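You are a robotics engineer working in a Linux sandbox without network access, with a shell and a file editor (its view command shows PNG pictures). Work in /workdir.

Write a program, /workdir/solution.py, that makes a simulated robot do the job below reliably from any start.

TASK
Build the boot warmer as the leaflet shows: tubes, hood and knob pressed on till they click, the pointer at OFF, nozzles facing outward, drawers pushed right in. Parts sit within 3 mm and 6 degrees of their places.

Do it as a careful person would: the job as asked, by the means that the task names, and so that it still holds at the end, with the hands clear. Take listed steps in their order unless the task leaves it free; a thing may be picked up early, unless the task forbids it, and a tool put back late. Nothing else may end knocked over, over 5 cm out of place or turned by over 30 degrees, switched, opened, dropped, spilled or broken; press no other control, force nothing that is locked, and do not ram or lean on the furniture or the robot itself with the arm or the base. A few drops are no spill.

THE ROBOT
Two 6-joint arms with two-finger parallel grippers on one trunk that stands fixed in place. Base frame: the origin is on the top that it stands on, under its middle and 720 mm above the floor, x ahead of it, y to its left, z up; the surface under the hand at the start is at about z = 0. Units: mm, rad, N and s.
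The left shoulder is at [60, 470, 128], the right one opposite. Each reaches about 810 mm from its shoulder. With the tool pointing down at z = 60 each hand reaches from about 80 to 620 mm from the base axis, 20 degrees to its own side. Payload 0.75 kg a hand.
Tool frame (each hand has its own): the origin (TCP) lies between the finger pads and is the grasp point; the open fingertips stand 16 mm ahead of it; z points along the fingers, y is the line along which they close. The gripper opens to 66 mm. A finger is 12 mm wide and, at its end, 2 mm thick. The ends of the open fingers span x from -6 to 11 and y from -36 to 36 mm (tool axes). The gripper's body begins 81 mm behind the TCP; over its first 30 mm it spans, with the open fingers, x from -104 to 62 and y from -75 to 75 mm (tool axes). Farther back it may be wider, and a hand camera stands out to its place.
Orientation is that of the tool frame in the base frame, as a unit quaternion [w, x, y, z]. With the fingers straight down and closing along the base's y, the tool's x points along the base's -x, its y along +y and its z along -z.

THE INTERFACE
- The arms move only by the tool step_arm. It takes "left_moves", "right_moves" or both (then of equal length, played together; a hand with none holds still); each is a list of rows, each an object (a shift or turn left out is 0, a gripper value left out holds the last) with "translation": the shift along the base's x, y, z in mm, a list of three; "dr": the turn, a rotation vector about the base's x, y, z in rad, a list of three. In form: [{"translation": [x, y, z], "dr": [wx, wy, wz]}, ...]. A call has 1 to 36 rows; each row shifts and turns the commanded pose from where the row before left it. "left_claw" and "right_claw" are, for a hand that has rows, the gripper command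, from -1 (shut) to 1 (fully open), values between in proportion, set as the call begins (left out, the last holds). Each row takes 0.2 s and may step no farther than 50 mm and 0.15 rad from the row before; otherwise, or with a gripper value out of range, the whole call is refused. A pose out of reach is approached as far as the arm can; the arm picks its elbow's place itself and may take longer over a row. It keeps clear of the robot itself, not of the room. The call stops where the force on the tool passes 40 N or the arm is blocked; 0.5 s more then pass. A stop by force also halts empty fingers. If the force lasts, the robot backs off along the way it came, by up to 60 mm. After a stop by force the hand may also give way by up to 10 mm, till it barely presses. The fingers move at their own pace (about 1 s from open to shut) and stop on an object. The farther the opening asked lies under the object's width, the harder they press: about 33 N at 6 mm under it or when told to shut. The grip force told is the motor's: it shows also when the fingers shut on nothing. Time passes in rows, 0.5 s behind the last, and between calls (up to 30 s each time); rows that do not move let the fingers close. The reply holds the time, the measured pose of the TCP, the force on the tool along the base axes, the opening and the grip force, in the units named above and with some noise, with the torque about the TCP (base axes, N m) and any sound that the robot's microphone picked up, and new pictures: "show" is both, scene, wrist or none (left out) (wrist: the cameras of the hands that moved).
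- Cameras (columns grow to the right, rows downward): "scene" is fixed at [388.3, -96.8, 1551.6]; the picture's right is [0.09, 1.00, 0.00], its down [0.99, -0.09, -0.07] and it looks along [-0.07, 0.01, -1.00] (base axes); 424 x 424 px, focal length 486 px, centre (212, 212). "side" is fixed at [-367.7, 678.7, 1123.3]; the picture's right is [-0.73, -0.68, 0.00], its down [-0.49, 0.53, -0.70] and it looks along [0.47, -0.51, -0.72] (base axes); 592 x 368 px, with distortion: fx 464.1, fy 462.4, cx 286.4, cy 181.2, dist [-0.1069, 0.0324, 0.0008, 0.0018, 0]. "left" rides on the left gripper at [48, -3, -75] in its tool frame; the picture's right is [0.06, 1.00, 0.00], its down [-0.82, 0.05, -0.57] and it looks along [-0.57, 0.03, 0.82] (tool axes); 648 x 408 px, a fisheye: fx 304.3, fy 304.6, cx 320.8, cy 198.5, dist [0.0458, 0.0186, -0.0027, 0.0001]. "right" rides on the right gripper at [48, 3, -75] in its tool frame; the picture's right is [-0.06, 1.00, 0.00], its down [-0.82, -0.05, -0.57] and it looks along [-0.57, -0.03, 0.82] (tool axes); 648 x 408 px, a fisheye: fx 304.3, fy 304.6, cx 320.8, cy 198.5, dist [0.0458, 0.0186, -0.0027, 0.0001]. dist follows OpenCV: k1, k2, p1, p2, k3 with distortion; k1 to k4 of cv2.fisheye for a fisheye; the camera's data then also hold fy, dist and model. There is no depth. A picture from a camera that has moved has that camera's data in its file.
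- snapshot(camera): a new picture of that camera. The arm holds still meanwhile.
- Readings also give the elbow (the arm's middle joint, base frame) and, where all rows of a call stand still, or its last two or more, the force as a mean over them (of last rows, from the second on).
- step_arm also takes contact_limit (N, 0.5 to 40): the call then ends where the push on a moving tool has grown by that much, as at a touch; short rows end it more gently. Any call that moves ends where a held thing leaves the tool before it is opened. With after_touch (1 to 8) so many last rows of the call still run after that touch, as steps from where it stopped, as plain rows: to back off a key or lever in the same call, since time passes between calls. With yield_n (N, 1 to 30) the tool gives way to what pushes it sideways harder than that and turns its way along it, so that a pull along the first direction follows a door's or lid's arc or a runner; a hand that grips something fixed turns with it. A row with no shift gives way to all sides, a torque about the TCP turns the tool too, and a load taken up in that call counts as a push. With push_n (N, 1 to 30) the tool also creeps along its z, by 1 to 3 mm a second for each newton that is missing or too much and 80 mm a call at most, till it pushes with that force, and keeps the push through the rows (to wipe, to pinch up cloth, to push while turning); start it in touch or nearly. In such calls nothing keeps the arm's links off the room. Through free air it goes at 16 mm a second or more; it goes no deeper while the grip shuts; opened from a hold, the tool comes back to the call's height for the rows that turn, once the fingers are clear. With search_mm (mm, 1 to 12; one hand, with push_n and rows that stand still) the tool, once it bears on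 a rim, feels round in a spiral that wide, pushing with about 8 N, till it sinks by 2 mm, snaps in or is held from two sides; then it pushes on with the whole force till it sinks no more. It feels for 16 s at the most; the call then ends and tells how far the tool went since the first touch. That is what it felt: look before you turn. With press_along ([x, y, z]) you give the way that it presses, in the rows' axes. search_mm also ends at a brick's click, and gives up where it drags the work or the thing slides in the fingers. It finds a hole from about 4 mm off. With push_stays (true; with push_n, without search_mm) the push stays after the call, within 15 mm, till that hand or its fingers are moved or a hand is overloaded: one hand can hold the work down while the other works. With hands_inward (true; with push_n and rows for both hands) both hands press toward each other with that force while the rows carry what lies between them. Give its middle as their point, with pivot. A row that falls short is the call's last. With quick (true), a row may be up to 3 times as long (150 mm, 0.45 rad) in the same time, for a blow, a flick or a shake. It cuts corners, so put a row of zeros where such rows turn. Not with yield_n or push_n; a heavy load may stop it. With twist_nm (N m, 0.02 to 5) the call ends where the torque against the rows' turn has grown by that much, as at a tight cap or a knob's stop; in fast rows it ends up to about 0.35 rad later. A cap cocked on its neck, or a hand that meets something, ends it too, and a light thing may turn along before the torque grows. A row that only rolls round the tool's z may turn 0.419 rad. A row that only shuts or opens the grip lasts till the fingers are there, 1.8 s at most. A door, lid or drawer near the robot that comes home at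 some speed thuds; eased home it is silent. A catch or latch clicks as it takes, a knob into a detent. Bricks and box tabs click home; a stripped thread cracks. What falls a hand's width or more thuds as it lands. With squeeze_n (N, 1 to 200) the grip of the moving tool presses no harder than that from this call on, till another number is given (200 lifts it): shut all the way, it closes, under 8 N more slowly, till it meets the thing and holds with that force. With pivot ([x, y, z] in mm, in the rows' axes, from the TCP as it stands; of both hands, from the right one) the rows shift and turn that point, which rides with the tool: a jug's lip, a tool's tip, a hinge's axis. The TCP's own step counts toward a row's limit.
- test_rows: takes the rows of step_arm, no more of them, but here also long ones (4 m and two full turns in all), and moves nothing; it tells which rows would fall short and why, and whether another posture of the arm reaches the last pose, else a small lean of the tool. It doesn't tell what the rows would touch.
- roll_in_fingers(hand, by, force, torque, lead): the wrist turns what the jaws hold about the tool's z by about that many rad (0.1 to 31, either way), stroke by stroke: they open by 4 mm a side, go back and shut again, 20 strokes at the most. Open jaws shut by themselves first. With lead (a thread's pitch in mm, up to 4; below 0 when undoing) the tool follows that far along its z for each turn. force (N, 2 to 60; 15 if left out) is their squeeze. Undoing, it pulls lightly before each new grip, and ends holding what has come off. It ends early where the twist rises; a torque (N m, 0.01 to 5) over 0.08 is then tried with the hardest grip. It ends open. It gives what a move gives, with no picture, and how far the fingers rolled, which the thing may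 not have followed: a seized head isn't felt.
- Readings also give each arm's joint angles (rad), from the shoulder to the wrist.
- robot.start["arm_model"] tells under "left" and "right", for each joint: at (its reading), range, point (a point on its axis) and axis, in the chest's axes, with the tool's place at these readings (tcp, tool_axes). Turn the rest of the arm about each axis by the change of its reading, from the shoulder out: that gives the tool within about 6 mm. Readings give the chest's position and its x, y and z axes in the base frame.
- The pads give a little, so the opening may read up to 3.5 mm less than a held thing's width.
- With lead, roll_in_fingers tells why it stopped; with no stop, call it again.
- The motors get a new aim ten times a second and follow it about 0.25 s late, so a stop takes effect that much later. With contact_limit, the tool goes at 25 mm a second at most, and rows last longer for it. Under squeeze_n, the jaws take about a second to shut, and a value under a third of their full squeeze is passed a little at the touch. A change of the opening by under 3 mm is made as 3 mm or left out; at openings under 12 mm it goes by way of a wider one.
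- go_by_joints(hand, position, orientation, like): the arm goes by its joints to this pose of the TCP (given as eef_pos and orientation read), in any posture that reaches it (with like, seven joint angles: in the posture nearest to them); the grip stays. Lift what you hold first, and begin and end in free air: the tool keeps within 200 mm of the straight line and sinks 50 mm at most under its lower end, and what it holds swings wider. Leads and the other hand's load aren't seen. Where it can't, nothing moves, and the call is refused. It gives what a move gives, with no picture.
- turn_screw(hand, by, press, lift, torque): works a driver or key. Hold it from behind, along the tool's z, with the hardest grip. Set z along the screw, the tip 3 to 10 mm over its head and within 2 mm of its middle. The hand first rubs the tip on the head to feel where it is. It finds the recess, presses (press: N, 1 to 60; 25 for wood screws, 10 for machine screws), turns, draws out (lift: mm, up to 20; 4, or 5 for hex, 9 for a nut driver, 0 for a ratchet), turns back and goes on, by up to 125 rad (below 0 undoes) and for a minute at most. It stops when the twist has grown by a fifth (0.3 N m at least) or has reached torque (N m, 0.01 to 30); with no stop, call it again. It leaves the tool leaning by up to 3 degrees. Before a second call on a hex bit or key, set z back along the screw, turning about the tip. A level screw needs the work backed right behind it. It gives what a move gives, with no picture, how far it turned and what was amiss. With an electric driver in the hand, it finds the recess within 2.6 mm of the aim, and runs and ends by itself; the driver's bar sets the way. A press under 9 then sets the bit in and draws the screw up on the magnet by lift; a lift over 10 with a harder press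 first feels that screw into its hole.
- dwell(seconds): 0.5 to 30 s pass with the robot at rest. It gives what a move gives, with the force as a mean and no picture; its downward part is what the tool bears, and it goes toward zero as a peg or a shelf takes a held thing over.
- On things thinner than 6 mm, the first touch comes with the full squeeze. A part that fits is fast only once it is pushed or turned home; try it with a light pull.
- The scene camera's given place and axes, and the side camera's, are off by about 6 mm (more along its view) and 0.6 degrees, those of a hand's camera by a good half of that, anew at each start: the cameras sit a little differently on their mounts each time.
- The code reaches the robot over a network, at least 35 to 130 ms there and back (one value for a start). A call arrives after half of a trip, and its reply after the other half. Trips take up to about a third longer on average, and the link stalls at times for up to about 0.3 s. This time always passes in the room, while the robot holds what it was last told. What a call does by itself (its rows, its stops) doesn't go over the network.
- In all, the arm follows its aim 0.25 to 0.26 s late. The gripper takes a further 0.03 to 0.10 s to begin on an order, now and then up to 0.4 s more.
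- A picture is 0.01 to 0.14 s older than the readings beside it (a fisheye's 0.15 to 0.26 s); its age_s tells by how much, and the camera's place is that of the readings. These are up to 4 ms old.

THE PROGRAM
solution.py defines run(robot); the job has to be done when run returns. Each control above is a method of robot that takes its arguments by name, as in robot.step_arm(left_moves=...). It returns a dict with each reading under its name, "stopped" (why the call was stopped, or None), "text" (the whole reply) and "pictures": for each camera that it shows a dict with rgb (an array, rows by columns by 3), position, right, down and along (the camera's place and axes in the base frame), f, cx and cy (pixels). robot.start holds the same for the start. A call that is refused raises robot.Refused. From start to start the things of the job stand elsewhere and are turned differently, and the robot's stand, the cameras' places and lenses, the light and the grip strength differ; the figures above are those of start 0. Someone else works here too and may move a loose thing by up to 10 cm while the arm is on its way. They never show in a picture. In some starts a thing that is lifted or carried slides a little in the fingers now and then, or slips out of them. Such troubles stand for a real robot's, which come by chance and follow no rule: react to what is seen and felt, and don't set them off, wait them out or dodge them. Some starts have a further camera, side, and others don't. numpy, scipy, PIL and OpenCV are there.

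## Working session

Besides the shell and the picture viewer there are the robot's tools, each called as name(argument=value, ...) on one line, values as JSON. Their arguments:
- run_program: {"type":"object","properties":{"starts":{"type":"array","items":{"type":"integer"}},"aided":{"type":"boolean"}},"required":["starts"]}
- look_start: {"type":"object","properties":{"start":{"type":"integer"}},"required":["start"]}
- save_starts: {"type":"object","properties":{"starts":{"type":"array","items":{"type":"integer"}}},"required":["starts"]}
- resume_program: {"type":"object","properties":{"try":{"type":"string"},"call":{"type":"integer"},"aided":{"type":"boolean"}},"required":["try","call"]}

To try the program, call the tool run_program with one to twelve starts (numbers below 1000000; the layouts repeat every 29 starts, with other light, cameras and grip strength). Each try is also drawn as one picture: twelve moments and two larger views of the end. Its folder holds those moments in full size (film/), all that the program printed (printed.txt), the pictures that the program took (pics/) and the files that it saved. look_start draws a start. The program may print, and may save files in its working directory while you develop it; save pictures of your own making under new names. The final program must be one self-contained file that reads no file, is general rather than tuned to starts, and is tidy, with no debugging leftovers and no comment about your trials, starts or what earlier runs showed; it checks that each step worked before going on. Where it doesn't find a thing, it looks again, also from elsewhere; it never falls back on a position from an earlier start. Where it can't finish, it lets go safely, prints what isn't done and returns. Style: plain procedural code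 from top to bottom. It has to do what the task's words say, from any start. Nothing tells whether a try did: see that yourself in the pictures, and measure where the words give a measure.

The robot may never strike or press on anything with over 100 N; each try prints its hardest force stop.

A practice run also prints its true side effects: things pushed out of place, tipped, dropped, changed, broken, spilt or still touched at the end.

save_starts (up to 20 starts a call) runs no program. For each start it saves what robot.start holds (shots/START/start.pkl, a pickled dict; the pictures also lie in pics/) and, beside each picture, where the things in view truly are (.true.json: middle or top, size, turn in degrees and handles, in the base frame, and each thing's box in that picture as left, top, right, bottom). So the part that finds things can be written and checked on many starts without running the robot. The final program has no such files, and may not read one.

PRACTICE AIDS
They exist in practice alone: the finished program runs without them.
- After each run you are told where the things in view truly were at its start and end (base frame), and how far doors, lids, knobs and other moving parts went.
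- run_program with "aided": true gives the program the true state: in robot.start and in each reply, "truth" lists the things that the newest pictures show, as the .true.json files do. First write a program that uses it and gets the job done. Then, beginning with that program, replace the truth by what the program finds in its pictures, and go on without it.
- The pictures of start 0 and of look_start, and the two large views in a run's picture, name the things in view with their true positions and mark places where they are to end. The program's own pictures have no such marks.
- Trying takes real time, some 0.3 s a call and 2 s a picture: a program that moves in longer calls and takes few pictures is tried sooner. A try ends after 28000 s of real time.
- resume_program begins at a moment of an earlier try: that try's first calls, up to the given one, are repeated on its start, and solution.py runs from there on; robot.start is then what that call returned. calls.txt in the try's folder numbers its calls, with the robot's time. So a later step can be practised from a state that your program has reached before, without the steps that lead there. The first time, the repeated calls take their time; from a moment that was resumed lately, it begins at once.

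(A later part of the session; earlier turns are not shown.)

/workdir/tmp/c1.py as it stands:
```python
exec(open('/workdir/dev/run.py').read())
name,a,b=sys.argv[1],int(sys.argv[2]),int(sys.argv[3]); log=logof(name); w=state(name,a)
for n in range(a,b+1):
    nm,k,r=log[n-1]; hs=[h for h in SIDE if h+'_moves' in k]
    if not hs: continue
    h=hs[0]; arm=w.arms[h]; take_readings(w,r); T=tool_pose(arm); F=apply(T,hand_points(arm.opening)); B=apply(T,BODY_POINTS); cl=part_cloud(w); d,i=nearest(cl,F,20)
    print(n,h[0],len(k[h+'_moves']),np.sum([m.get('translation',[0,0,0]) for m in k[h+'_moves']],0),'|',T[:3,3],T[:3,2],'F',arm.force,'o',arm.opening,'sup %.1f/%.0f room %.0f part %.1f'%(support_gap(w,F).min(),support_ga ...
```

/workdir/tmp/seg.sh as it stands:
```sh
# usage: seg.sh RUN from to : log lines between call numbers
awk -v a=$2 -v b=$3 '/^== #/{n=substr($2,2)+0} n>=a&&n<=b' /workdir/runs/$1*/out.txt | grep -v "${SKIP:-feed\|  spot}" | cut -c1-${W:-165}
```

run_program(starts=[58,59,60,61,62,63,64,65,66,67,68,69], aided=true)

```text
start 58: the program ran to its end; ended at 1429 s after 732 calls; force stops 0; side effects: none; picture: runs/024_start58/film.png
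truly, at the start (base frame, mm): orange nozzle middle [419.0, 223.0, 24.0], turned -59.0 degrees; orange nozzle middle [471.0, -266.0, 24.0], turned -174.0 degrees; orange nozzle middle [439.0, 270.0, 49.0], turned -1.0 degrees; orange nozzle middle [438.0, -321.0, 49.0], turned -2.0 degrees; white filter cartridge middle [471.0, 113.0, 31.0], turned 75.0 degrees; blue drip drawer middle [249.0, 171.0, 22.0], turned 80.0 degrees; white filter cartridge middle [304.0, -471.0, 10.0], turned 7.0 degrees; blue drip drawer middle [328.0, -256.0, 22.0], turned 124.0 degrees; long air tube middle [483.0, 346.0, 25.0], turned 154.0 degrees; long air tube middle [450.0, -410.0, 89.0], turned -90.0 degrees; short air tube middle [308.0, 369.0, 27.0], turned 135.0 degrees; short air tube middle [404.0, -488.0, 18.0], turned -75.0 degrees; grey filter hood middle [204.0, 294.0, 25.0], turned -108.0 degrees; red timer knob middle [358.0, -363.0, 18.0], turned -97.0 degrees; boot warmer base middle [345.0, -25.0, 49.0], turned -90.0 degrees; beige work board middle [345.0, -25.0, 14.0], turned -90.0 degrees
truly, at the end (base frame, mm): orange nozzle middle [387.0, 86.0, 241.0], turned 92.0 degrees; orange nozzle middle [389.0, -136.0, 241.0], turned -89.0 degrees; orange nozzle middle [303.0, 85.0, 181.0], turned 90.0 degrees; orange nozzle middle [301.0, -136.0, 181.0], turned -92.0 degrees; white filter cartridge middle [349.0, -25.0, 81.0], turned 90.0 degrees; blue drip drawer middle [346.0, 84.0, 29.0], turned 90.0 degrees; white filter cartridge middle [386.0, -25.0, 81.0], turned 91.0 degrees; blue drip drawer middle [346.0, -134.0, 29.0], turned -90.0 degrees; long air tube middle [388.0, 70.0, 141.0], turned 78.0 degrees; long air tube middle [388.0, -120.0, 141.0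], turned -134.0 degrees; short air tube middle [302.0, 70.0, 111.0], turned -172.0 degrees; short air tube middle [302.0, -120.0, 111.0], turned -176.0 degrees; grey filter hood middle [367.0, -25.0, 95.0], turned 90.0 degrees; red timer knob middle [299.0, -25.0, 88.0], turned -90.0 degrees; leaflet middle [617.0, -401.0, 133.0], turned -91.0 degrees; leaflet middle [619.0, 360.0, 133.0], turned -90.0 degrees
drawer: it is not where it was; trying again
drawer: stopped in row 4 (right hand): the held thing left the tool; the commanded pose is now the measured one; trying again

start 59: the program ran to its end; ended at 1265 s after 669 calls; force stops 0; side effects: none; picture: runs/024_start59/film.png
truly, at the start (base frame, mm): orange nozzle middle [439.0, 240.0, 49.0], turned 0.0 degrees; orange nozzle middle [298.0, -226.0, 30.0], turned 129.0 degrees; orange nozzle middle [453.0, 302.0, 24.0], turned 155.0 degrees; orange nozzle middle [439.0, -270.0, 49.0], turned 0.0 degrees; white filter cartridge middle [458.0, 147.0, 31.0], turned 102.0 degrees; blue drip drawer middle [174.0, 268.0, 19.0], turned 177.0 degrees; white filter cartridge middle [364.0, -281.0, 31.0], turned 36.0 degrees; blue drip drawer middle [184.0, -142.0, 20.0], turned -126.0 degrees; long air tube middle [450.0, 410.0, 89.0], turned -90.0 degrees; long air tube middle [419.0, -380.0, 25.0], turned -141.0 degrees; short air tube middle [385.0, 459.0, 22.0], turned 63.0 degrees; short air tube middle [319.0, -354.0, 27.0], turned -53.0 degrees; grey filter hood middle [219.0, 377.0, 25.0], turned 134.0 degrees; red timer knob middle [218.0, -304.0, 18.0], turned -52.0 degrees; boot warmer base middle [345.0, 25.0, 49.0], turned -90.0 degrees; beige work board middle [345.0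, 25.0, 14.0], turned -90.0 degrees
truly, at the end (base frame, mm): orange nozzle middle [304.0, 138.0, 181.0], turned 90.0 degrees; orange nozzle middle [390.0, 138.0, 241.0], turned 90.0 degrees; orange nozzle middle [389.0, -83.0, 241.0], turned -91.0 degrees; orange nozzle middle [304.0, -84.0, 181.0], turned -90.0 degrees; blue drip drawer middle [347.0, 136.0, 29.0], turned 90.0 degrees; white filter cartridge middle [388.0, 27.0, 81.0], turned 90.0 degrees; blue drip drawer middle [347.0, -82.0, 29.0], turned -90.0 degrees; long air tube middle [390.0, 122.0, 141.0], turned -116.0 degrees; long air tube middle [389.0, -68.0, 141.0], turned -168.0 degrees; short air tube middle [304.0, 122.0, 111.0], turned 165.0 degrees; short air tube middle [303.0, -68.0, 111.0], turned 180.0 degrees; grey filter hood middle [369.0, 27.0, 95.0], turned -90.0 degrees; red timer knob middle [301.0, 27.0, 88.0], turned -90.0 degrees; leaflet middle [608.0, -294.0, 133.0], turned -88.0 degrees; leaflet middle [619.0, 410.0, 133.0], turned -90.0 degrees

start 60: the program ran to its end; ended at 1373 s after 701 calls; force stops 0; side effects: none; picture: runs/024_start60/film.png
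truly, at the start (base frame, mm): orange nozzle middle [509.0, 110.0, 21.0], turned -115.0 degrees; orange nozzle middle [483.0, -245.0, 22.0], turned -62.0 degrees; orange nozzle middle [439.0, 265.0, 49.0], turned -16.0 degrees; orange nozzle middle [439.0, -320.0, 49.0], turned 0.0 degrees; white filter cartridge middle [336.0, 251.0, 31.0], turned 133.0 degrees; blue drip drawer middle [222.0, 213.0, 22.0], turned 140.0 degrees; white filter cartridge middle [272.0, -438.0, 31.0], turned 101.0 degrees; blue drip drawer middle [195.0, -238.0, 21.0], turned -10.0 degrees; long air tube middle [460.0, 280.0, 26.0], turned 39.0 degrees; long air tube middle [340.0, -376.0, 27.0], turned 95.0 degrees; short air tube middle [347.0, 409.0, 23.0], turned 18.0 degrees; short air tube middle [382.0, -496.0, 18.0], turned -57.0 degrees; grey filter hood middle [225.0, 398.0, 21.0], turned 113.0 degrees; red timer knob middle [335.0, -337.0, 18.0], turned 2.0 degrees; boot warmer base middle [345.0, -25.0, 49.0], turned -90.0 degrees; beige work board middle [345.0, -25.0, 14.0], turned -90.0 degrees
truly, at the end (base frame, mm): orange nozzle middle [388.0, -135.0, 241.0], turned -92.0 degrees; orange nozzle middle [389.0, 87.0, 241.0], turned 89.0 degrees; orange nozzle middle [302.0, 86.0, 181.0], turned 88.0 degrees; orange nozzle middle [303.0, -135.0, 181.0], turned -90.0 degrees; blue drip drawer middle [346.0, 84.0, 29.0], turned 90.0 degrees; white filter cartridge middle [348.0, -25.0, 81.0], turned -90.0 degrees; blue drip drawer middle [346.0, -134.0, 29.0], turned -90.0 degrees; long air tube middle [388.0, 70.0, 141.0], turned 30.0 degrees; long air tube middle [388.0, -120.0, 141.0], turned 17.0 degrees; short air tube middle [302.0, 70.0, 111.0], turned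 144.0 degrees; short air tube middle [302.0, -120.0, 111.0], turned -122.0 degrees; grey filter hood middle [367.0, -25.0, 95.0], turned -90.0 degrees; red timer knob middle [299.0, -25.0, 88.0], turned -90.0 degrees; leaflet middle [619.0, 360.0, 133.0], turned -90.0 degrees; leaflet middle [619.0, -410.0, 133.0], turned -90.0 degrees

start 61: the program ran to its end; ended at 1329 s after 769 calls; force stops 0; side effects: none; picture: runs/024_start61/film.png
truly, at the start (base frame, mm): orange nozzle middle [439.0, 190.0, 49.0], turned 0.0 degrees; orange nozzle middle [379.0, -222.0, 27.0], turned 142.0 degrees; orange nozzle middle [439.0, 270.0, 49.0], turned 0.0 degrees; orange nozzle middle [502.0, -302.0, 19.0], turned -137.0 degrees; white filter cartridge middle [368.0, 281.0, 31.0], turned -72.0 degrees; blue drip drawer middle [98.0, 182.0, 13.0], turned -34.0 degrees; white filter cartridge middle [271.0, -468.0, 22.0], turned 27.0 degrees; blue drip drawer middle [260.0, -221.0, 22.0], turned 83.0 degrees; long air tube middle [450.0, 360.0, 89.0], turned -90.0 degrees; long air tube middle [474.0, -452.0, 24.0], turned 171.0 degrees; short air tube middle [305.0, 492.0, 18.0], turned -75.0 degrees; short air tube middle [375.0, -410.0, 59.0], turned -90.0 degrees; grey filter hood middle [237.0, 310.0, 25.0], turned 98.0 degrees; red timer knob middle [166.0, -337.0, 9.0], turned -80.0 degrees; boot warmer base middle [345.0, -25.0, 49.0], turned -90.0 degrees; beige work board middle [345.0, -25.0, 14.0], turned -90.0 degrees
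truly, at the end (base frame, mm): orange nozzle middle [302.0, 86.0, 181.0], turned 91.0 degrees; orange nozzle middle [301.0, -135.0, 181.0], turned -91.0 degrees; orange nozzle middle [389.0, 88.0, 241.0], turned 86.0 degrees; orange nozzle middle [387.0, -134.0, 241.0], turned -91.0 degrees; white filter cartridge middle [386.0, -24.0, 81.0], turned -90.0 degrees; blue drip drawer middle [345.0, 85.0, 29.0], turned 90.0 degrees; white filter cartridge middle [348.0, -24.0, 81.0], turned -90.0 degrees; blue drip drawer middle [345.0, -133.0, 29.0], turned -90.0 degrees; long air tube middle [387.0, 71.0, 141.0], turned -36.0 degrees; long air tube middle [387.0, -119.0, 141.0], turned 149.0 degrees; short air tube middle [301.0, 71.0, 111.0], turned 123.0 degrees; short air tube middle [301.0, -119.0, 111.0], turned -42.0 degrees; grey filter hood middle [366.0, -24.0, 95.0], turned 90.0 degrees; red timer knob middle [298.0, -24.0, 88.0], turned -90.0 degrees; leaflet middle [619.0, 360.0, 133.0], turned -90.0 degrees; leaflet middle [620.0, -410.0, 133.0], turned -90.0 degrees

start 62: the program ran to its end; ended at 1566 s after 772 calls; force stops 0; side effects: none; picture: runs/024_start62/film.png
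truly, at the start (base frame, mm): orange nozzle middle [405.0, 219.0, 26.0], turned 44.0 degrees; orange nozzle middle [420.0, -115.0, 30.0], turned -18.0 degrees; orange nozzle middle [438.0, 341.0, 22.0], turned 68.0 degrees; orange nozzle middle [433.0, -242.0, 21.0], turned -22.0 degrees; white filter cartridge middle [118.0, 348.0, 10.0], turned 57.0 degrees; blue drip drawer middle [111.0, 244.0, 18.0], turned 154.0 degrees; white filter cartridge middle [251.0, -447.0, 22.0], turned -157.0 degrees; blue drip drawer middle [186.0, -196.0, 22.0], turned 158.0 degrees; long air tube middle [400.0, 410.0, 89.0], turned -90.0 degrees; long air tube middle [390.0, -501.0, 17.0], turned 178.0 degrees; short air tube middle [333.0, 336.0, 27.0], turned -11.0 degrees; short air tube middle [325.0, -360.0, 59.0], turned -90.0 degrees; grey filter hood middle [238.0, 440.0, 25.0], turned 66.0 degrees; red timer knob middle [284.0, -292.0, 18.0], turned 22.0 degrees; boot warmer base middle [295.0, 25.0, 49.0], turned -90.0 degrees; leaflet middle [570.0, -352.0, 133.0], turned -90.0 degrees
truly, at the end (base frame, mm): orange nozzle middle [254.0, -87.0, 181.0], turned -90.0 degrees; orange nozzle middle [341.0, 134.0, 241.0], turned 89.0 degrees; orange nozzle middle [340.0, -88.0, 241.0], turned -90.0 degrees; orange nozzle middle [255.0, 133.0, 181.0], turned 90.0 degrees; white filter cartridge middle [339.0, 22.0, 81.0], turned -90.0 degrees; blue drip drawer middle [298.0, 132.0, 29.0], turned 89.0 degrees; white filter cartridge middle [301.0, 23.0, 81.0], turned -90.0 degrees; blue drip drawer middle [297.0, -87.0, 29.0], turned -90.0 degrees; long air tube middle [341.0, 118.0, 141.0], turned -101.0 degrees; long air tube middle [340.0, -72.0, 141.0], turned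 -8.0 degrees; short air tube middle [255.0, 118.0, 111.0], turned 150.0 degrees; short air tube middle [254.0, -72.0, 111.0], turned 81.0 degrees; grey filter hood middle [320.0, 23.0, 95.0], turned -90.0 degrees; red timer knob middle [252.0, 23.0, 88.0], turned -89.0 degrees; leaflet middle [569.0, 410.0, 133.0], turned -90.0 degrees; leaflet middle [570.0, -352.0, 133.0], turned -90.0 degrees
knob: the grip is wrong; trying again
long tube: stopped in row 4 (right hand): the held thing left the tool; the commanded pose is now the measured one; trying again
short tube: it is not where it was; trying again

start 63: the program ran to its end; ended at 1347 s after 698 calls; force stops 0; side effects: none; picture: runs/024_start63/film.png
truly, at the start (base frame, mm): orange nozzle middle [439.0, 190.0, 49.0], turned 0.0 degrees; orange nozzle middle [358.0, -216.0, 24.0], turned -87.0 degrees; orange nozzle middle [439.0, 270.0, 49.0], turned 0.0 degrees; orange nozzle middle [439.0, -320.0, 49.0], turned 0.0 degrees; white filter cartridge middle [486.0, 117.0, 31.0], turned -58.0 degrees; blue drip drawer middle [257.0, 203.0, 22.0], turned 0.0 degrees; white filter cartridge middle [134.0, -352.0, 22.0], turned 83.0 degrees; blue drip drawer middle [216.0, -249.0, 22.0], turned -143.0 degrees; long air tube middle [450.0, 360.0, 89.0], turned -90.0 degrees; long air tube middle [501.0, -469.0, 17.0], turned -7.0 degrees; short air tube middle [331.0, 292.0, 27.0], turned 14.0 degrees; short air tube middle [357.0, -502.0, 18.0], turned 33.0 degrees; grey filter hood middle [212.0, 359.0, 25.0], turned 160.0 degrees; red timer knob middle [306.0, -380.0, 18.0], turned -173.0 degrees; boot warmer base middle [345.0, -25.0, 49.0], turned -90.0 degrees;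 leaflet middle [619.0, -410.0, 133.0], turned -90.0 degrees
truly, at the end (base frame, mm): orange nozzle middle [388.0, 87.0, 241.0], turned 91.0 degrees; orange nozzle middle [388.0, -136.0, 241.0], turned -91.0 degrees; orange nozzle middle [301.0, 86.0, 181.0], turned 93.0 degrees; orange nozzle middle [302.0, -136.0, 181.0], turned -90.0 degrees; white filter cartridge middle [349.0, -25.0, 81.0], turned -90.0 degrees; blue drip drawer middle [346.0, 85.0, 29.0], turned 90.0 degrees; white filter cartridge middle [387.0, -25.0, 81.0], turned -90.0 degrees; blue drip drawer middle [346.0, -134.0, 29.0], turned -90.0 degrees; long air tube middle [388.0, 70.0, 141.0], turned -58.0 degrees; long air tube middle [388.0, -120.0, 141.0], turned 59.0 degrees; short air tube middle [302.0, 70.0, 111.0], turned 158.0 degrees; short air tube middle [302.0, -120.0, 111.0], turned -174.0 degrees; grey filter hood middle [367.0, -25.0, 95.0], turned 90.0 degrees; red timer knob middle [299.0, -25.0, 88.0], turned -90.0 degrees; leaflet middle [619.0, 360.0, 133.0], turned -90.0 degrees; leaflet middle [619.0, -410.0, 133.0], turned -90.0 degrees
knob: it is not where it was; trying again

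start 64: the program ran to its end; ended at 1403 s after 692 calls; force stops 0; side effects: none; picture: runs/024_start64/film.png
truly, at the start (base frame, mm): orange nozzle middle [503.0, 185.0, 20.0], turned 151.0 degrees; orange nozzle middle [378.0, -170.0, 24.0], turned 112.0 degrees; orange nozzle middle [499.0, 317.0, 20.0], turned 138.0 degrees; orange nozzle middle [464.0, -291.0, 24.0], turned -65.0 degrees; white filter cartridge middle [409.0, 407.0, 31.0], turned -97.0 degrees; blue drip drawer middle [226.0, 248.0, 22.0], turned -81.0 degrees; white filter cartridge middle [353.0, -309.0, 31.0], turned -4.0 degrees; blue drip drawer middle [224.0, -174.0, 22.0], turned 103.0 degrees; long air tube middle [479.0, 455.0, 24.0], turned 33.0 degrees; long air tube middle [454.0, -402.0, 24.0], turned -100.0 degrees; short air tube middle [308.0, 396.0, 27.0], turned 25.0 degrees; short air tube middle [340.0, -379.0, 26.0], turned -144.0 degrees; grey filter hood middle [228.0, 387.0, 25.0], turned 95.0 degrees; red timer knob middle [132.0, -210.0, 9.0], turned -132.0 degrees; boot warmer base middle [345.0, 25.0, 49.0], turned -90.0 degrees; beige work board middle [345.0, 25.0, 14.0], turned -90.0 degrees
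truly, at the end (base frame, mm): orange nozzle middle [304.0, -87.0, 181.0], turned -90.0 degrees; orange nozzle middle [304.0, 136.0, 181.0], turned 90.0 degrees; orange nozzle middle [390.0, -87.0, 241.0], turned -89.0 degrees; orange nozzle middle [390.0, 136.0, 241.0], turned 90.0 degrees; white filter cartridge middle [350.0, 24.0, 81.0], turned -90.0 degrees; blue drip drawer middle [348.0, 133.0, 29.0], turned 90.0 degrees; white filter cartridge middle [388.0, 25.0, 81.0], turned 90.0 degrees; blue drip drawer middle [348.0, -85.0, 29.0], turned -90.0 degrees; long air tube middle [390.0, 119.0, 141.0], turned 4.0 degrees; long air tube middle [390.0, -71.0, 141.0], turned -164.0 degrees; short air tube middle [304.0, 119.0, 111.0], turned 91.0 degrees; short air tube middle [304.0, -71.0, 111.0], turned -151.0 degrees; grey filter hood middle [369.0, 24.0, 95.0], turned -90.0 degrees; red timer knob middle [301.0, 24.0, 88.0], turned -89.0 degrees; leaflet middle [619.0, -360.0, 133.0], turned -90.0 degrees; leaflet middle [623.0, 411.0, 133.0], turned -89.0 degrees

start 65: the program ran to its end; ended at 1301 s after 661 calls; force stops 0; side effects: none; picture: runs/024_start65/film.png
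truly, at the start (base frame, mm): orange nozzle middle [439.0, 189.0, 49.0], turned 0.0 degrees; orange nozzle middle [432.0, -184.0, 24.0], turned -114.0 degrees; orange nozzle middle [435.0, 233.0, 24.0], turned 39.0 degrees; orange nozzle middle [439.0, -320.0, 49.0], turned 0.0 degrees; white filter cartridge middle [312.0, 255.0, 31.0], turned -60.0 degrees; blue drip drawer middle [123.0, 66.0, 13.0], turned 60.0 degrees; white filter cartridge middle [325.0, -290.0, 31.0], turned 104.0 degrees; blue drip drawer middle [188.0, -183.0, 20.0], turned 158.0 degrees; long air tube middle [400.0, 311.0, 27.0], turned 48.0 degrees; long air tube middle [346.0, -402.0, 51.0], turned -101.0 degrees; short air tube middle [323.0, 361.0, 27.0], turned -37.0 degrees; short air tube middle [320.0, -440.0, 25.0], turned -167.0 degrees; grey filter hood middle [233.0, 374.0, 25.0], turned 41.0 degrees; red timer knob middle [282.0, -387.0, 18.0], turned -43.0 degrees; boot warmer base middle [345.0, -25.0, 49.0], turned -90.0 degrees; beige work board middle [345.0, -25.0, 14.0], turned -90.0 degrees
truly, at the end (base frame, mm): orange nozzle middle [302.0, 86.0, 181.0], turned 90.0 degrees; orange nozzle middle [388.0, -136.0, 241.0], turned -90.0 degrees; orange nozzle middle [389.0, 85.0, 241.0], turned 89.0 degrees; orange nozzle middle [303.0, -136.0, 181.0], turned -90.0 degrees; white filter cartridge middle [387.0, -26.0, 81.0], turned 90.0 degrees; blue drip drawer middle [346.0, 84.0, 29.0], turned 90.0 degrees; white filter cartridge middle [349.0, -25.0, 81.0], turned 90.0 degrees; blue drip drawer middle [346.0, -134.0, 29.0], turned -90.0 degrees; long air tube middle [388.0, 70.0, 141.0], turned 51.0 degrees; long air tube middle [388.0, -120.0, 141.0],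 turned -153.0 degrees; short air tube middle [302.0, 70.0, 111.0], turned 96.0 degrees; short air tube middle [302.0, -120.0, 111.0], turned 74.0 degrees; grey filter hood middle [367.0, -25.0, 95.0], turned -90.0 degrees; red timer knob middle [299.0, -25.0, 88.0], turned -89.0 degrees; leaflet middle [619.0, -410.0, 133.0], turned -90.0 degrees; leaflet middle [619.0, 360.0, 133.0], turned -90.0 degrees

start 66: the program ran to its end; ended at 1096 s after 596 calls; force stops 0; side effects: none; picture: runs/024_start66/film.png
truly, at the start (base frame, mm): orange nozzle middle [446.0, 127.0, 27.0], turned 125.0 degrees; orange nozzle middle [432.0, -274.0, 24.0], turned 117.0 degrees; orange nozzle middle [439.0, 270.0, 49.0], turned 0.0 degrees; orange nozzle middle [439.0, -320.0, 49.0], turned 0.0 degrees; white filter cartridge middle [254.0, 430.0, 10.0], turned -30.0 degrees; blue drip drawer middle [175.0, 152.0, 19.0], turned -160.0 degrees; white filter cartridge middle [244.0, -394.0, 31.0], turned 67.0 degrees; blue drip drawer middle [224.0, -228.0, 22.0], turned -155.0 degrees; long air tube middle [456.0, 501.0, 17.0], turned 2.0 degrees; long air tube middle [488.0, -441.0, 25.0], turned -29.0 degrees; short air tube middle [404.0, 385.0, 26.0], turned 154.0 degrees; short air tube middle [386.0, -500.0, 18.0], turned -98.0 degrees; grey filter hood middle [211.0, 317.0, 25.0], turned 114.0 degrees; red timer knob middle [308.0, -385.0, 18.0], turned -145.0 degrees; boot warmer base middle [345.0, -25.0, 49.0], turned -90.0 degrees; beige work board middle [345.0, -25.0, 14.0], turned -90.0 degrees
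truly, at the end (base frame, mm): orange nozzle middle [388.0, 88.0, 241.0], turned 89.0 degrees; orange nozzle middle [386.0, -135.0, 241.0], turned -91.0 degrees; orange nozzle middle [302.0, 87.0, 181.0], turned 89.0 degrees; orange nozzle middle [300.0, -133.0, 181.0], turned -93.0 degrees; white filter cartridge middle [385.0, -24.0, 81.0], turned -90.0 degrees; blue drip drawer middle [345.0, 86.0, 29.0], turned 90.0 degrees; blue drip drawer middle [344.0, -133.0, 29.0], turned -90.0 degrees; long air tube middle [387.0, 71.0, 141.0], turned 78.0 degrees; long air tube middle [387.0, -119.0, 141.0], turned -127.0 degrees; short air tube middle [301.0, 72.0, 111.0], turned 73.0 degrees; short air tube middle [301.0, -118.0, 111.0], turned -60.0 degrees; grey filter hood middle [366.0, -23.0, 95.0], turned 89.0 degrees; red timer knob middle [298.0, -23.0, 88.0], turned -90.0 degrees; leaflet middle [619.0, -410.0, 133.0], turned -90.0 degrees; leaflet middle [619.0, 360.0, 133.0], turned -90.0 degrees

start 67: the program ran to its end; ended at 1066 s after 581 calls; force stops 0; side effects: none; picture: runs/024_start67/film.png
truly, at the start (base frame, mm): orange nozzle middle [500.0, 189.0, 20.0], turned -134.0 degrees; orange nozzle middle [463.0, -283.0, 24.0], turned 119.0 degrees; orange nozzle middle [439.0, 270.0, 49.0], turned 0.0 degrees; orange nozzle middle [439.0, -320.0, 49.0], turned 0.0 degrees; white filter cartridge middle [274.0, 279.0, 31.0], turned -55.0 degrees; blue drip drawer middle [185.0, 147.0, 20.0], turned -107.0 degrees; white filter cartridge middle [226.0, -489.0, 22.0], turned -69.0 degrees; blue drip drawer middle [213.0, -252.0, 22.0], turned 15.0 degrees; long air tube middle [450.0, 360.0, 89.0], turned -90.0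 degrees; long air tube middle [475.0, -454.0, 24.0], turned 176.0 degrees; short air tube middle [312.0, 414.0, 24.0], turned 121.0 degrees; short air tube middle [392.0, -373.0, 28.0], turned -65.0 degrees; grey filter hood middle [191.0, 287.0, 23.0], turned -156.0 degrees; red timer knob middle [159.0, -359.0, 9.0], turned -56.0 degrees; boot warmer base middle [345.0, -25.0, 49.0], turned -90.0 degrees; leaflet middle [619.0, -410.0, 133.0], turned -90.0 degrees
truly, at the end (base frame, mm): orange nozzle middle [388.0, 86.0, 241.0], turned 89.0 degrees; orange nozzle middle [389.0, -136.0, 241.0], turned -89.0 degrees; orange nozzle middle [303.0, 85.0, 181.0], turned 91.0 degrees; orange nozzle middle [302.0, -136.0, 181.0], turned -90.0 degrees; white filter cartridge middle [387.0, -26.0, 81.0], turned -90.0 degrees; blue drip drawer middle [346.0, 84.0, 29.0], turned 90.0 degrees; white filter cartridge middle [349.0, -25.0, 81.0], turned -90.0 degrees; blue drip drawer middle [346.0, -134.0, 29.0], turned -90.0 degrees; long air tube middle [389.0, 70.0, 141.0], turned 86.0 degrees; long air tube middle [388.0, -120.0, 141.0], turned 157.0 degrees; short air tube middle [303.0, 70.0, 111.0], turned 38.0 degrees; short air tube middle [302.0, -120.0, 111.0], turned 165.0 degrees; grey filter hood middle [367.0, -25.0, 95.0], turned 90.0 degrees; red timer knob middle [299.0, -25.0, 88.0], turned -90.0 degrees; leaflet middle [619.0, -410.0, 133.0], turned -90.0 degrees; leaflet middle [619.0, 360.0, 133.0], turned -90.0 degrees

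start 68: the program ran to its end; ended at 1332 s after 670 calls; force stops 1, the hardest at 40 N; side effects: none; picture: runs/024_start68/film.png
truly, at the start (base frame, mm): orange nozzle middle [511.0, 224.0, 21.0], turned 45.0 degrees; orange nozzle middle [450.0, -284.0, 26.0], turned 36.0 degrees; orange nozzle middle [439.0, 270.0, 49.0], turned 0.0 degrees; orange nozzle middle [419.0, -338.0, 33.0], turned 161.0 degrees; white filter cartridge middle [340.0, 240.0, 31.0], turned 64.0 degrees; blue drip drawer middle [163.0, 180.0, 18.0], turned 124.0 degrees; white filter cartridge middle [174.0, -277.0, 22.0], turned 25.0 degrees; blue drip drawer middle [305.0, -237.0, 22.0], turned -175.0 degrees; long air tube middle [357.0, 310.0, 26.0], turned -151.0 degrees; long air tube middle [408.0, -429.0, 26.0], turned -163.0 degrees; short air tube middle [290.0, 350.0, 27.0], turned -156.0 degrees; short air tube middle [332.0, -454.0, 23.0], turned -24.0 degrees; grey filter hood middle [202.0, 390.0, 22.0], turned 164.0 degrees; red timer knob middle [204.0, -391.0, 18.0], turned 142.0 degrees; boot warmer base middle [345.0, -25.0, 49.0], turned -90.0 degrees; beige work board middle [345.0, -25.0, 14.0], turned -90.0 degrees
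truly, at the end (base frame, mm): orange nozzle middle [388.0, 54.0, 241.0], turned -90.0 degrees; orange nozzle middle [388.0, -136.0, 241.0], turned -91.0 degrees; orange nozzle middle [302.0, 85.0, 181.0], turned 90.0 degrees; orange nozzle middle [303.0, -136.0, 181.0], turned -90.0 degrees; white filter cartridge middle [387.0, -26.0, 81.0], turned 90.0 degrees; blue drip drawer middle [346.0, 84.0, 29.0], turned 90.0 degrees; white filter cartridge middle [349.0, -25.0, 81.0], turned 90.0 degrees; blue drip drawer middle [345.0, -134.0, 29.0], turned -90.0 degrees; long air tube middle [388.0, -120.0, 141.0], turned 165.0 degrees; long air tube middle [388.0, 70.0, 141.0], turned -150.0 degrees; short air tube middle [302.0, 70.0, 111.0], turned 149.0 degrees; short air tube middle [302.0, -120.0, 111.0], turned 166.0 degrees; grey filter hood middle [367.0, -25.0, 95.0], turned 90.0 degrees; red timer knob middle [299.0, -25.0, 88.0], turned -90.0 degrees; leaflet middle [622.0, 359.0, 133.0], turned -89.0 degrees; leaflet middle [614.0, -391.0, 133.0], turned -91.0 degrees
long tube: the fingers do not get round it; trying again
nozzle: it is not where it was; trying again
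nozzle: stopped in row 5 (right hand): the held thing left the tool; the commanded pose is now the measured one; trying again
nozzle: its place is not where it was; trying again
the nozzle could not be fitted
not done: a nozzle is not fitted

start 69: the program ran to its end; ended at 1293 s after 692 calls; force stops 0; side effects: none; picture: runs/024_start69/film.png
truly, at the start (base frame, mm): orange nozzle middle [499.0, 179.0, 20.0], turned 142.0 degrees; orange nozzle middle [481.0, -247.0, 21.0], turned -44.0 degrees; orange nozzle middle [436.0, 259.0, 24.0], turned -140.0 degrees; orange nozzle middle [486.0, -338.0, 20.0], turned -85.0 degrees; white filter cartridge middle [213.0, 243.0, 31.0], turned 149.0 degrees; blue drip drawer middle [249.0, 136.0, 22.0], turned 176.0 degrees; white filter cartridge middle [254.0, -474.0, 31.0], turned -138.0 degrees; blue drip drawer middle [220.0, -305.0, 22.0], turned 127.0 degrees; long air tube middle [450.0, 310.0, 89.0], turned -90.0 degrees; long air tube middle [450.0, -460.0, 89.0], turned -90.0 degrees; short air tube middle [375.0, 310.0, 59.0], turned -90.0 degrees; short air tube middle [373.0, -570.0, 18.0], turned 83.0 degrees; grey filter hood middle [270.0, 355.0, 23.0], turned 95.0 degrees; red timer knob middle [127.0, -333.0, 9.0], turned -41.0 degrees; boot warmer base middle [345.0, -75.0, 49.0], turned -90.0 degrees; leaflet middle [619.0, 310.0, 133.0], turned -90.0 degrees
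truly, at the end (base frame, mm): orange nozzle middle [303.0, 35.0, 181.0], turned 89.0 degrees; orange nozzle middle [388.0, -186.0, 241.0], turned -90.0 degrees; orange nozzle middle [388.0, 35.0, 241.0], turned 90.0 degrees; orange nozzle middle [301.0, -187.0, 181.0], turned -90.0 degrees; white filter cartridge middle [386.0, -76.0, 81.0], turned 89.0 degrees; blue drip drawer middle [345.0, 34.0, 29.0], turned 90.0 degrees; white filter cartridge middle [349.0, -75.0, 81.0], turned -90.0 degrees; blue drip drawer middle [346.0, -185.0, 29.0], turned -90.0 degrees; long air tube middle [388.0, 19.0, 141.0], turned -125.0 degrees; long air tube middle [388.0, -171.0, 141.0], turned -60.0 degrees; short air tube middle [302.0, 19.0, 111.0], turned -90.0 degrees; short air tube middle [302.0, -171.0, 111.0], turned -32.0 degrees; grey filter hood middle [367.0, -76.0, 95.0], turned 90.0 degrees; red timer knob middle [299.0, -76.0, 88.0], turned -90.0 degrees; leaflet middle [619.0, -460.0, 133.0], turned -90.0 degrees; leaflet middle [620.0, 310.0, 133.0], turned -90.0 degrees
cartridge: stopped in row 10 (right hand): the held thing left the tool; the commanded pose is now the measured one; trying again
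```

```bash
cd /workdir; grep "END\|!!\|MEND\|pop" runs/024*/out.txt | cut -c1-190; grep "^== \|!!\|stopped" runs/024_start68/out.txt | cut -c1-170
```

```text
runs/024_start58/out.txt:!! TROUBLE #86 it is not where it was
runs/024_start58/out.txt:!! TROUBLE #113 stopped in row 4 (right hand): the held thing left the tool; the commanded pose is now the measured one
runs/024_start58/out.txt:END #732 t=1429 cpu=232 mem=281 []
runs/024_start59/out.txt:END #669 t=1265 cpu=214 mem=267 []
runs/024_start60/out.txt:END #701 t=1373 cpu=231 mem=273 []
runs/024_start61/out.txt:   crooked nozzle 0.7652120415571816 False MEND
runs/024_start61/out.txt:   crooked nozzle 0.9725574308358451 False MEND
runs/024_start61/out.txt:END #769 t=1329 cpu=215 mem=274 []
runs/024_start62/out.txt:!! TROUBLE #280 the grip is wrong
runs/024_start62/out.txt:!! TROUBLE #390 stopped in row 4 (right hand): the held thing left the tool; the commanded pose is now the measured one
runs/024_start62/out.txt:!! TROUBLE #471 it is not where it was
runs/024_start62/out.txt:   crooked nozzle 0.81135870903166 False MEND
runs/024_start62/out.txt:END #772 t=1566 cpu=258 mem=273 []
runs/024_start63/out.txt:!! TROUBLE #308 it is not where it was
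runs/024_start63/out.txt:END #698 t=1347 cpu=229 mem=280 []
runs/024_start64/out.txt:END #692 t=1403 cpu=241 mem=285 []
runs/024_start65/out.txt:END #661 t=1301 cpu=224 mem=279 []
runs/024_start66/out.txt:END #596 t=1096 cpu=173 mem=274 []
runs/024_start67/out.txt:END #581 t=1066 cpu=194 mem=272 []
runs/024_start68/out.txt:!! TROUBLE #377 the fingers do not get round it
runs/024_start68/out.txt:!! TROUBLE #528 it is not where it was
runs/024_start68/out.txt:!! TROUBLE #549 stopped in row 5 (right hand): the held thing left the tool; the commanded pose is now the measured one
runs/024_start68/out.txt:!! TROUBLE #643 its place is not where it was
runs/024_start68/out.txt:!! GAVE UP the nozzle could not be fitted
runs/024_start68/out.txt:END #670 t=1332 cpu=238 mem=279 ['nozzle']
runs/024_start69/out.txt:!! TROUBLE #237 stopped in row 10 (right hand): the held thing left the tool; the commanded pose is now the measured one
runs/024_start69/out.txt:END #692 t=1293 cpu=218 mem=273 []
== #49 t=259 drawer right cost 0.2 grip 1 from [ -40.  -212.1   21.8] to seat [   0.3 -109.    17.2]
== #100 t=332 cartridge left cost 2.8 grip 23 from [ -5.1 265.2  31. ] to flat [ 64. 476.   0.]
== #127 t=375 drawer left cost 0.7 grip 1 from [-182.   204.6   17.3] to seat [  0.6 108.9  17.2]
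== #177 t=441 cartridge right cost 0.7 grip 129 from [-171.1 -252.4   21.5] to seat [ 3.6  0.3 59. ]
   #202 stopped in row 1 (right hand): it sank and bears again, or is held from two sides; the commanded pose is now the measured one ['the right tool went since the firs
== #212 t=493 cartridge left cost 1.5 grip 131 from [ 67.1 475.3  23.2] to seat [41.2  0.3 59. ]
   #239 stopped in row 1 (left hand): it sank and bears again, or is held from two sides; the commanded pose is now the measured one ['the left tool went since the first 
== #248 t=548 hood left cost 4.8 grip 156 from [-143.   414.2   22.9] to seat [21.9 -0.1 79. ]
   #272 stopped in row 1 (left hand): it sank and bears again, or is held from two sides; the commanded pose is now the measured one ['the left tool went since the first 
== #290 t=615 knob right cost 0.6 grip 206 from [-141.1 -366.1   17.5] to seat [-45.9   0.   79.5]
   #314 stopped in row 1 (right hand): it sank and bears again, or is held from two sides; the commanded pose is now the measured one ['the right tool went since the firs
== #325 t=670 long tube right cost 1.2 grip 42 from [  63.3 -403.9   26.1] to seat [43.1 94.8 79. ]
== #364 t=724 long tube left cost 4.6 grip 122 from [ 11.6 335.7  25.7] to seat [ 43.3 -95.3  79. ]
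!! TROUBLE #377 the fingers do not get round it
== #389 t=786 long tube left cost 4.8 grip 96 from [ 11.5 335.6  27.2] to seat [ 43.  -95.3  79. ]
   #412 stopped in row 1 (left hand): it sank and bears again, or is held from two sides; the commanded pose is now the measured one ['the left tool went since the first 
== #423 t=854 short tube right cost 1.1 grip 60 from [ -12.8 -429.1   23.4] to seat [-43.  -95.3  79. ]
== #459 t=909 short tube left cost 1.2 grip 60 from [-54.6 375.1  27.3] to seat [-42.9  94.9  79. ]
== #494 t=966 nozzle left cost 0.0 grip 4 from [ 94.6 296.   49.2] to seat [-43.2  94.9 159. ]
== #526 t=1016 nozzle right cost 1.0 grip 280 from [  74.5 -313.6   33.3] to seat [-42.8 -95.4 159. ]
!! TROUBLE #528 it is not where it was
== #536 t=1048 nozzle right cost 2.0 grip 677 from [ 104.6 -259.5   26.4] to seat [ 43.3  94.6 219. ]
   #549 stopped in row 5 (right hand): the held thing left the tool; the commanded pose is now the measured one []
!! TROUBLE #549 stopped in row 5 (right hand): the held thing left the tool; the commanded pose is now the measured one
== #559 t=1114 nozzle right cost 2.4 grip 169 from [  59.8 -335.4   23.7] to seat [-42.6 -95.1 159. ]
   #585 stopped in row 1 (right hand): it sank and bears again, or is held from two sides; the commanded pose is now the measured one ['the right tool went since the firs
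== #593 t=1173 nozzle right cost 5.2 grip 468 from [ 106.7 -258.1   29.8] to seat [ 43.3 -95.  219. ]
== #626 t=1238 nozzle left cost 5.3 grip 631 from [166.  249.3  21.9] to seat [ 44.   95.1 219. ]
!! TROUBLE #643 its place is not where it was
   #649 stopped in row 1 (left hand): the force on the tool passed its limit at 40 N (the readings are from after the stop); the commanded pose is now the measured one []
!! GAVE UP the nozzle could not be fitted
```

View /workdir/runs/024_start68/film.png

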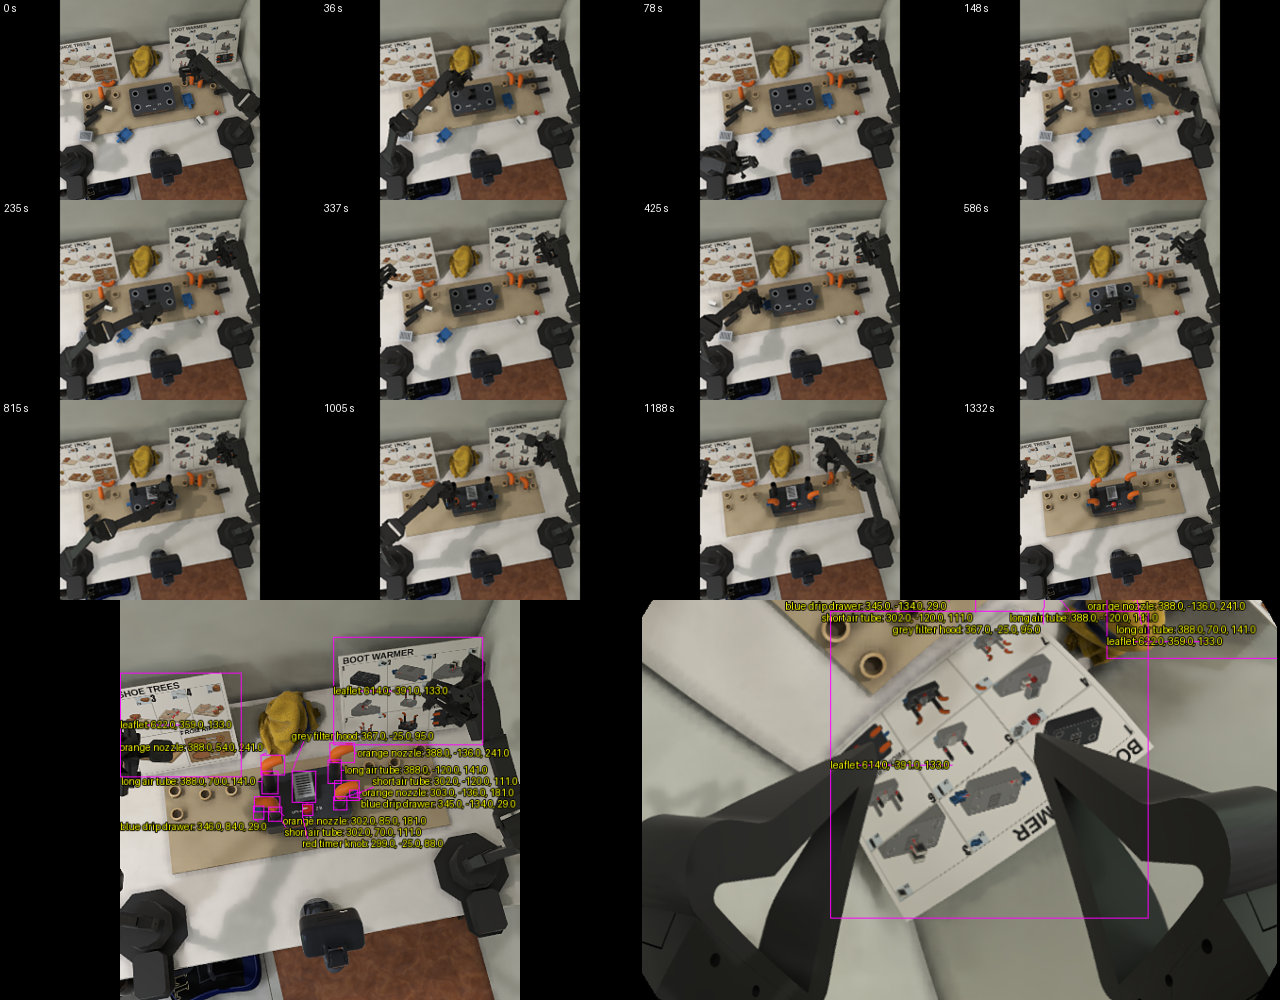

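```bash
cd /workdir && export OMP_NUM_THREADS=1 OPENBLAS_NUM_THREADS=1 && SKIP=zzz sh tmp/seg.sh 024_start68 626 700; python3 tmp/c1.py 024_start68 638 670
```

```text
== #626 t=1238 nozzle left cost 5.3 grip 631 from [166.  249.3  21.9] to seat [ 44.   95.1 219. ]
   seen 0.67 [-0.2 -0.6 -0.4 -0.7  1.  -0.3] err[-0.7  1.3  0.6] yaw 45/45 tilt 115/115
   seen 0.56 [ 0.2 -0.2  0.  -0.   0.1  0.3] err[-0.7  1.4  0.9] yaw 45/45 tilt 115/115
   at [ 0.2  0.3 -0.2  0.2 -0.4  0.1] [ 3.5 -1.9  2.9]
   shut 32.0 32.7 [ 4.1 -0.9  0.9]
   held 0.45 204 [13.5  2.3 -5.4 -4.4  0.5  0.9] open 31.7 err[-1.   2.3  1.6] yaw 39/39 tilt 112/109
   held 0.62 314 [ 3.6  1.3 -3.1 -0.4  0.5  1.4] open 31.7 err[ 0.5  2.8 32.7] yaw 93/95 tilt 3/9
   support 0.10 819 [ 0.2 -0.6  0.3 -0.2 -1.3 -2.6] 1
!! TROUBLE #643 its place is not where it was
   #649 stopped in row 1 (left hand): the force on the tool passed its limit at 40 N (the readings are from after the stop); the commanded pose is now the measured o
!! GAVE UP the nozzle could not be fitted
   held 0.68 377 [ 0.2  0.   0.   0.1 -0.2 -0.2] open 31.7 err[-0.3  1.9  1.3] yaw 150/152 tilt 3/2
   support 0.40 717 [ 0.8  0.7  0.1 -4.   2.1 -1.9] 2
   held 0.72 408 [ 0.1  0.1 -0.1 -0.   0.1  0. ] open 31.7 err[0.1 1.3 0.9] yaw 151/152 tilt 1/1
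   support 0.22 1272 [ 0.2 -0.1 -0.1  0.5 -1.  -0.2] 1
   held 0.68 354 [ 0.7  0.1 -0.4 -0.3  0.   0. ] open 31.7 err[-0.9  0.1 -0.7] yaw -90/-88 tilt 1/1
   support 0.63 609 [-0.   0.1  0.1  4.8 -6.   0.7] 2
   held 0.66 337 [ 0.3  0.1 -0.2 -0.1 -0.  -0.1] open 31.7 err[-0.7  0.3 -0.3] yaw -90/-89 tilt 1/1
   support 0.61 1200 [ 0.   0.1  0.1  0.1 -0.2  1.1] 2
   mouth [0. 0.] [ 0.1 -0.3 19.6] [ 0.5 -1.5 -1.3]
      feed 14.6 lag 1.0 [ 0.4 -0.4 15.6] [ 0.4 -3.6 -0.1]
      feed 9.6 lag 1.5 [ 0.2  0.4 11. ] [-1.  -1.5  1.2]
      feed 4.6 lag 1.8 [0.5 1.1 6.4] [ 0.1 -0.9  1.3]
      feed -0.4 lag 2.6 [0.7 1.4 2.2] [-1.5  2.6 -0.7]
      feed -5.4 lag 4.3 [ 0.8  0.7 -1.2] [ 0.3 -1.7  4.2]
      feed -10.4 lag 9.2 [ 0.9  0.7 -1.2] [-0.9 -1.1  5.6]
      eased [ 0.6 -0.1 -0.6] [ 0.8 -2.6 -0.4] [0. 1. 0.]
   left 0.68 err[-1.3 -0.6 -0.4] yaw -91/-90 tilt 3/0
END #670 t=1332 cpu=238 mem=279 ['nozzle']
638 l 7 [0 0 0] | [160.7 237.1  27.7] [ 0.1 -0.4 -0.9] F [ 4.1 -0.9  0.9] o 32.0 sup 2.1/46 room -1 part 0.5 no
639 l 1 [ 2.3 -1.   9.2] | [160.5 239.2  29.1] [ 0.1 -0.4 -0.9] F [ 3.4 -1.2 -2.5] o 32.0 sup 3.6/49 room 0 part 0.3 no
640 l 2 [-0.  -2.3 11.1] | [157.8 235.3  36.1] [ 0.1 -0.4 -0.9] F [-0.1 -0.1 -2.6] o 31.7 sup 10.6/53 room 7 part 0.3 no
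641 l 2 [ 2.4  2.5 11.9] | [158.5 234.8  47.9] [ 0.1 -0.4 -0.9] F [ 0.1  0.2 -2.9] o 31.7 sup 22.3/64 room 13 part 5.2 no
642 l 4 [ 1.9  2.1 26. ] | [162.9 238.   74.4] [ 0.1 -0.4 -0.9] F [ 0.2  0.2 -3.8] o 31.7 sup 48.8/90 room 25 part 100.0 
643 l 36 [-107.6 -138.5  195.5] | [ 49.2 103.  311.8] [-0.9 -0.5 -0.1] F [-4.8  3.2 -1.2] o 31.7 sup 211.8/145 room 115 part 100.0 
644 l 1 [ 0.5 -0.8 -3.6] | [ 57.3  98.8 282.8] [-0.9 -0.5 -0. ] F [ 6.3 -5.2  0.4] o 31.7 sup 182.8/115 room 94 part 100.0 
645 l 1 [ 3.9  0.1 -1.3] | [ 57.5  98.2 283.7] [-0.9 -0.5 -0. ] F [-19.2  10.5  -4.8] o 31.7 sup 183.7/115 room 95 part 100.0 
646 l 1 [-14.8  -5.8  -0.1] | [ 43.   95.3 289.8] [-0.9 -0.5 -0.1] F [-7.6  4.5 -0.9] o 31.7 sup 189.5/117 room 109 part 100.0 
647 l 1 [-5.9 -1.8  0.9] | [ 41.4  92.5 281.7] [-0.9 -0.5 -0.1] F [ 7.2 -5.3  0.7] o 31.7 sup 180.7/107 room 106 part 100.0 
648 l 1 [ 5.1  1.  -1.1] | [ 41.2  93.1 287.7] [-0.9 -0.5 -0.1] F [-11.4   6.8  -3.3] o 31.7 sup 186.9/113 room 110 part 100.0 
649 l 1 [-8.8 -3.1 -0.3] | [ 42.   86.3 263.4] [-0.9 -0.4 -0. ] F [ 7.  -5.3 -0.9] o 31.7 sup 158.8/85 room 98 part 100.0 
650 l 13 [13.5 33.5 -0.3] | [ 42.7 110.  281.2] [-0.  -1.  -0.1] F [ 3.2 -2.6 -0.6] o 31.7 sup 181.1/130 room 181 part 100.0 
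651 l 4 [ -2.8  -1.7 -27.9] | [ 36.  112.2 263.5] [-0.  -1.  -0.1] F [0.1 0.1 0.4] o 31.7 sup 162.5/113 room 174 part 100.0 
652 l 1 [-1.3  1.4  2.7] | [ 35.1 112.1 262.5] [-0.  -1.  -0.1] F [ 2.6 -0.5  1.6] o 31.7 sup 161.1/111 room 174 part 100.0 
653 l 34 [-229.6  -25.5   99. ] | [-166.7  105.1  350.5] [ 0.  -0.4 -0.9] F [ 0.7 -0.4 -2.7] o 31.7 sup 267.5/327 room 45 part 100.0 
654 l 20 [ 205.3   -5.  -116. ] | [ 22.   90.9 269.2] [ 0.9  0.5 -0.1] F [-0.1  0.4  1.3] o 31.7 sup 160.0/84 room 167 part 100.0 
655 l 3 [  8.7  -3.3 -13.5] | [ 30.2  88.  253.6] [ 0.9  0.5 -0.1] F [-0.4  2.8  0.1] o 31.7 sup 145.0/69 room 175 part 100.0 
656 l 1 [-0.1  1.4  8. ] | [ 30.5  87.7 253.1] [ 0.9  0.5 -0.1] F [-0.6  1.4 -1.5] o 31.7 sup 145.1/69 room 174 part 100.0 
657 l 1 [-0.   1.  -0.4] | [ 30.9  87.6 253.2] [ 0.9  0.5 -0.1] F [ 0.5 -1.5 -1.3] o 31.7 sup 145.2/70 room 174 part 100.0 
658 l 1 [ -0.9  -1.  -10.1] | [ 31.1  87.7 249.2] [ 0.9  0.5 -0.1] F [ 0.4 -3.6 -0.1] o 31.7 sup 141.7/66 room 175 part 100.0 
659 l 1 [ -0.   -0.4 -10. ] | [ 30.9  88.5 244.7] [ 0.9  0.5 -0.1] F [-1.  -1.5  1.2] o 31.7 sup 137.1/61 room 175 part 17.8 lo
660 l 1 [-0.1  0.1 -5.1] | [ 31.1  89.2 240.1] [ 0.9  0.5 -0.1] F [ 0.1 -0.9  1.3] o 31.7 sup 132.6/56 room 175 part 13.2 lo
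661 l 2 [-0.2 -0.  -3.6] | [ 31.4  89.4 235.8] [ 0.9  0.5 -0.1] F [-1.5  2.6 -0.7] o 31.7 sup 128.3/52 room 175 part 9.1 lo
662 l 2 [-0.1  0.4 -6.6] | [ 31.5  88.9 232.5] [ 0.9  0.5 -0.1] F [ 0.3 -1.7  4.2] o 31.7 sup 125.1/49 room 176 part 6.6 lo
663 l 2 [-0.1  0.1 -5.1] | [ 31.5  88.8 232.4] [ 0.9  0.5 -0.1] F [-0.9 -1.1  5.6] o 31.7 sup 124.8/48 room 176 part 6.6 lo
664 l 1 [ 1.1  1.1 16.3] | [ 31.6  88.8 232.7] [ 0.9  0.5 -0.1] F [-0.1 -4.3  1.4] o 31.7 sup 125.0/48 room 176 part 6.8 lo
665 l 1 [-2.9 -3.7  1.5] | [ 31.1  88.2 233. ] [ 0.9  0.5 -0.1] F [ 0.8 -2.6 -0.4] o 31.7 sup 125.4/49 room 176 part 7.6 lo
666 l 5 [0 0 0] | [ 29.9  87.  233.2] [ 0.9  0.5 -0.1] F [ 1.  -2.2 -1. ] o 54.7 sup 123.6/49 room 175 part 6.3 no
667 l 2 [-10.   -6.3  -3.1] | [ 20.5  82.7 235.2] [ 0.9  0.4 -0.1] F [-2.1  4.7 -0.6] o 54.7 sup 124.2/50 room 165 part 9.4 no
668 l 4 [-16.   -9.2   0.5] | [  2.5  74.4 236.6] [ 0.9  0.5 -0.1] F [-0.7  5.4 -1.2] o 54.7 sup 121.6/52 room 146 part 16.3 no
669 l 4 [-26.1 -14.9   2. ] | [-23.6  61.1 236.5] [ 0.9  0.5 -0.1] F [-0.2  5.5  0.3] o 54.7 sup 119.7/62 room 118 part 100.0 
670 l 22 [ 65.7 331.  162.7] | [ 49.3 396.1 383.6] [ 0.3 -0.  -1. ] F [ 2.4 -0.9  1.9] o 54.7 sup 334.3/413 room 266 part 100.0 
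```

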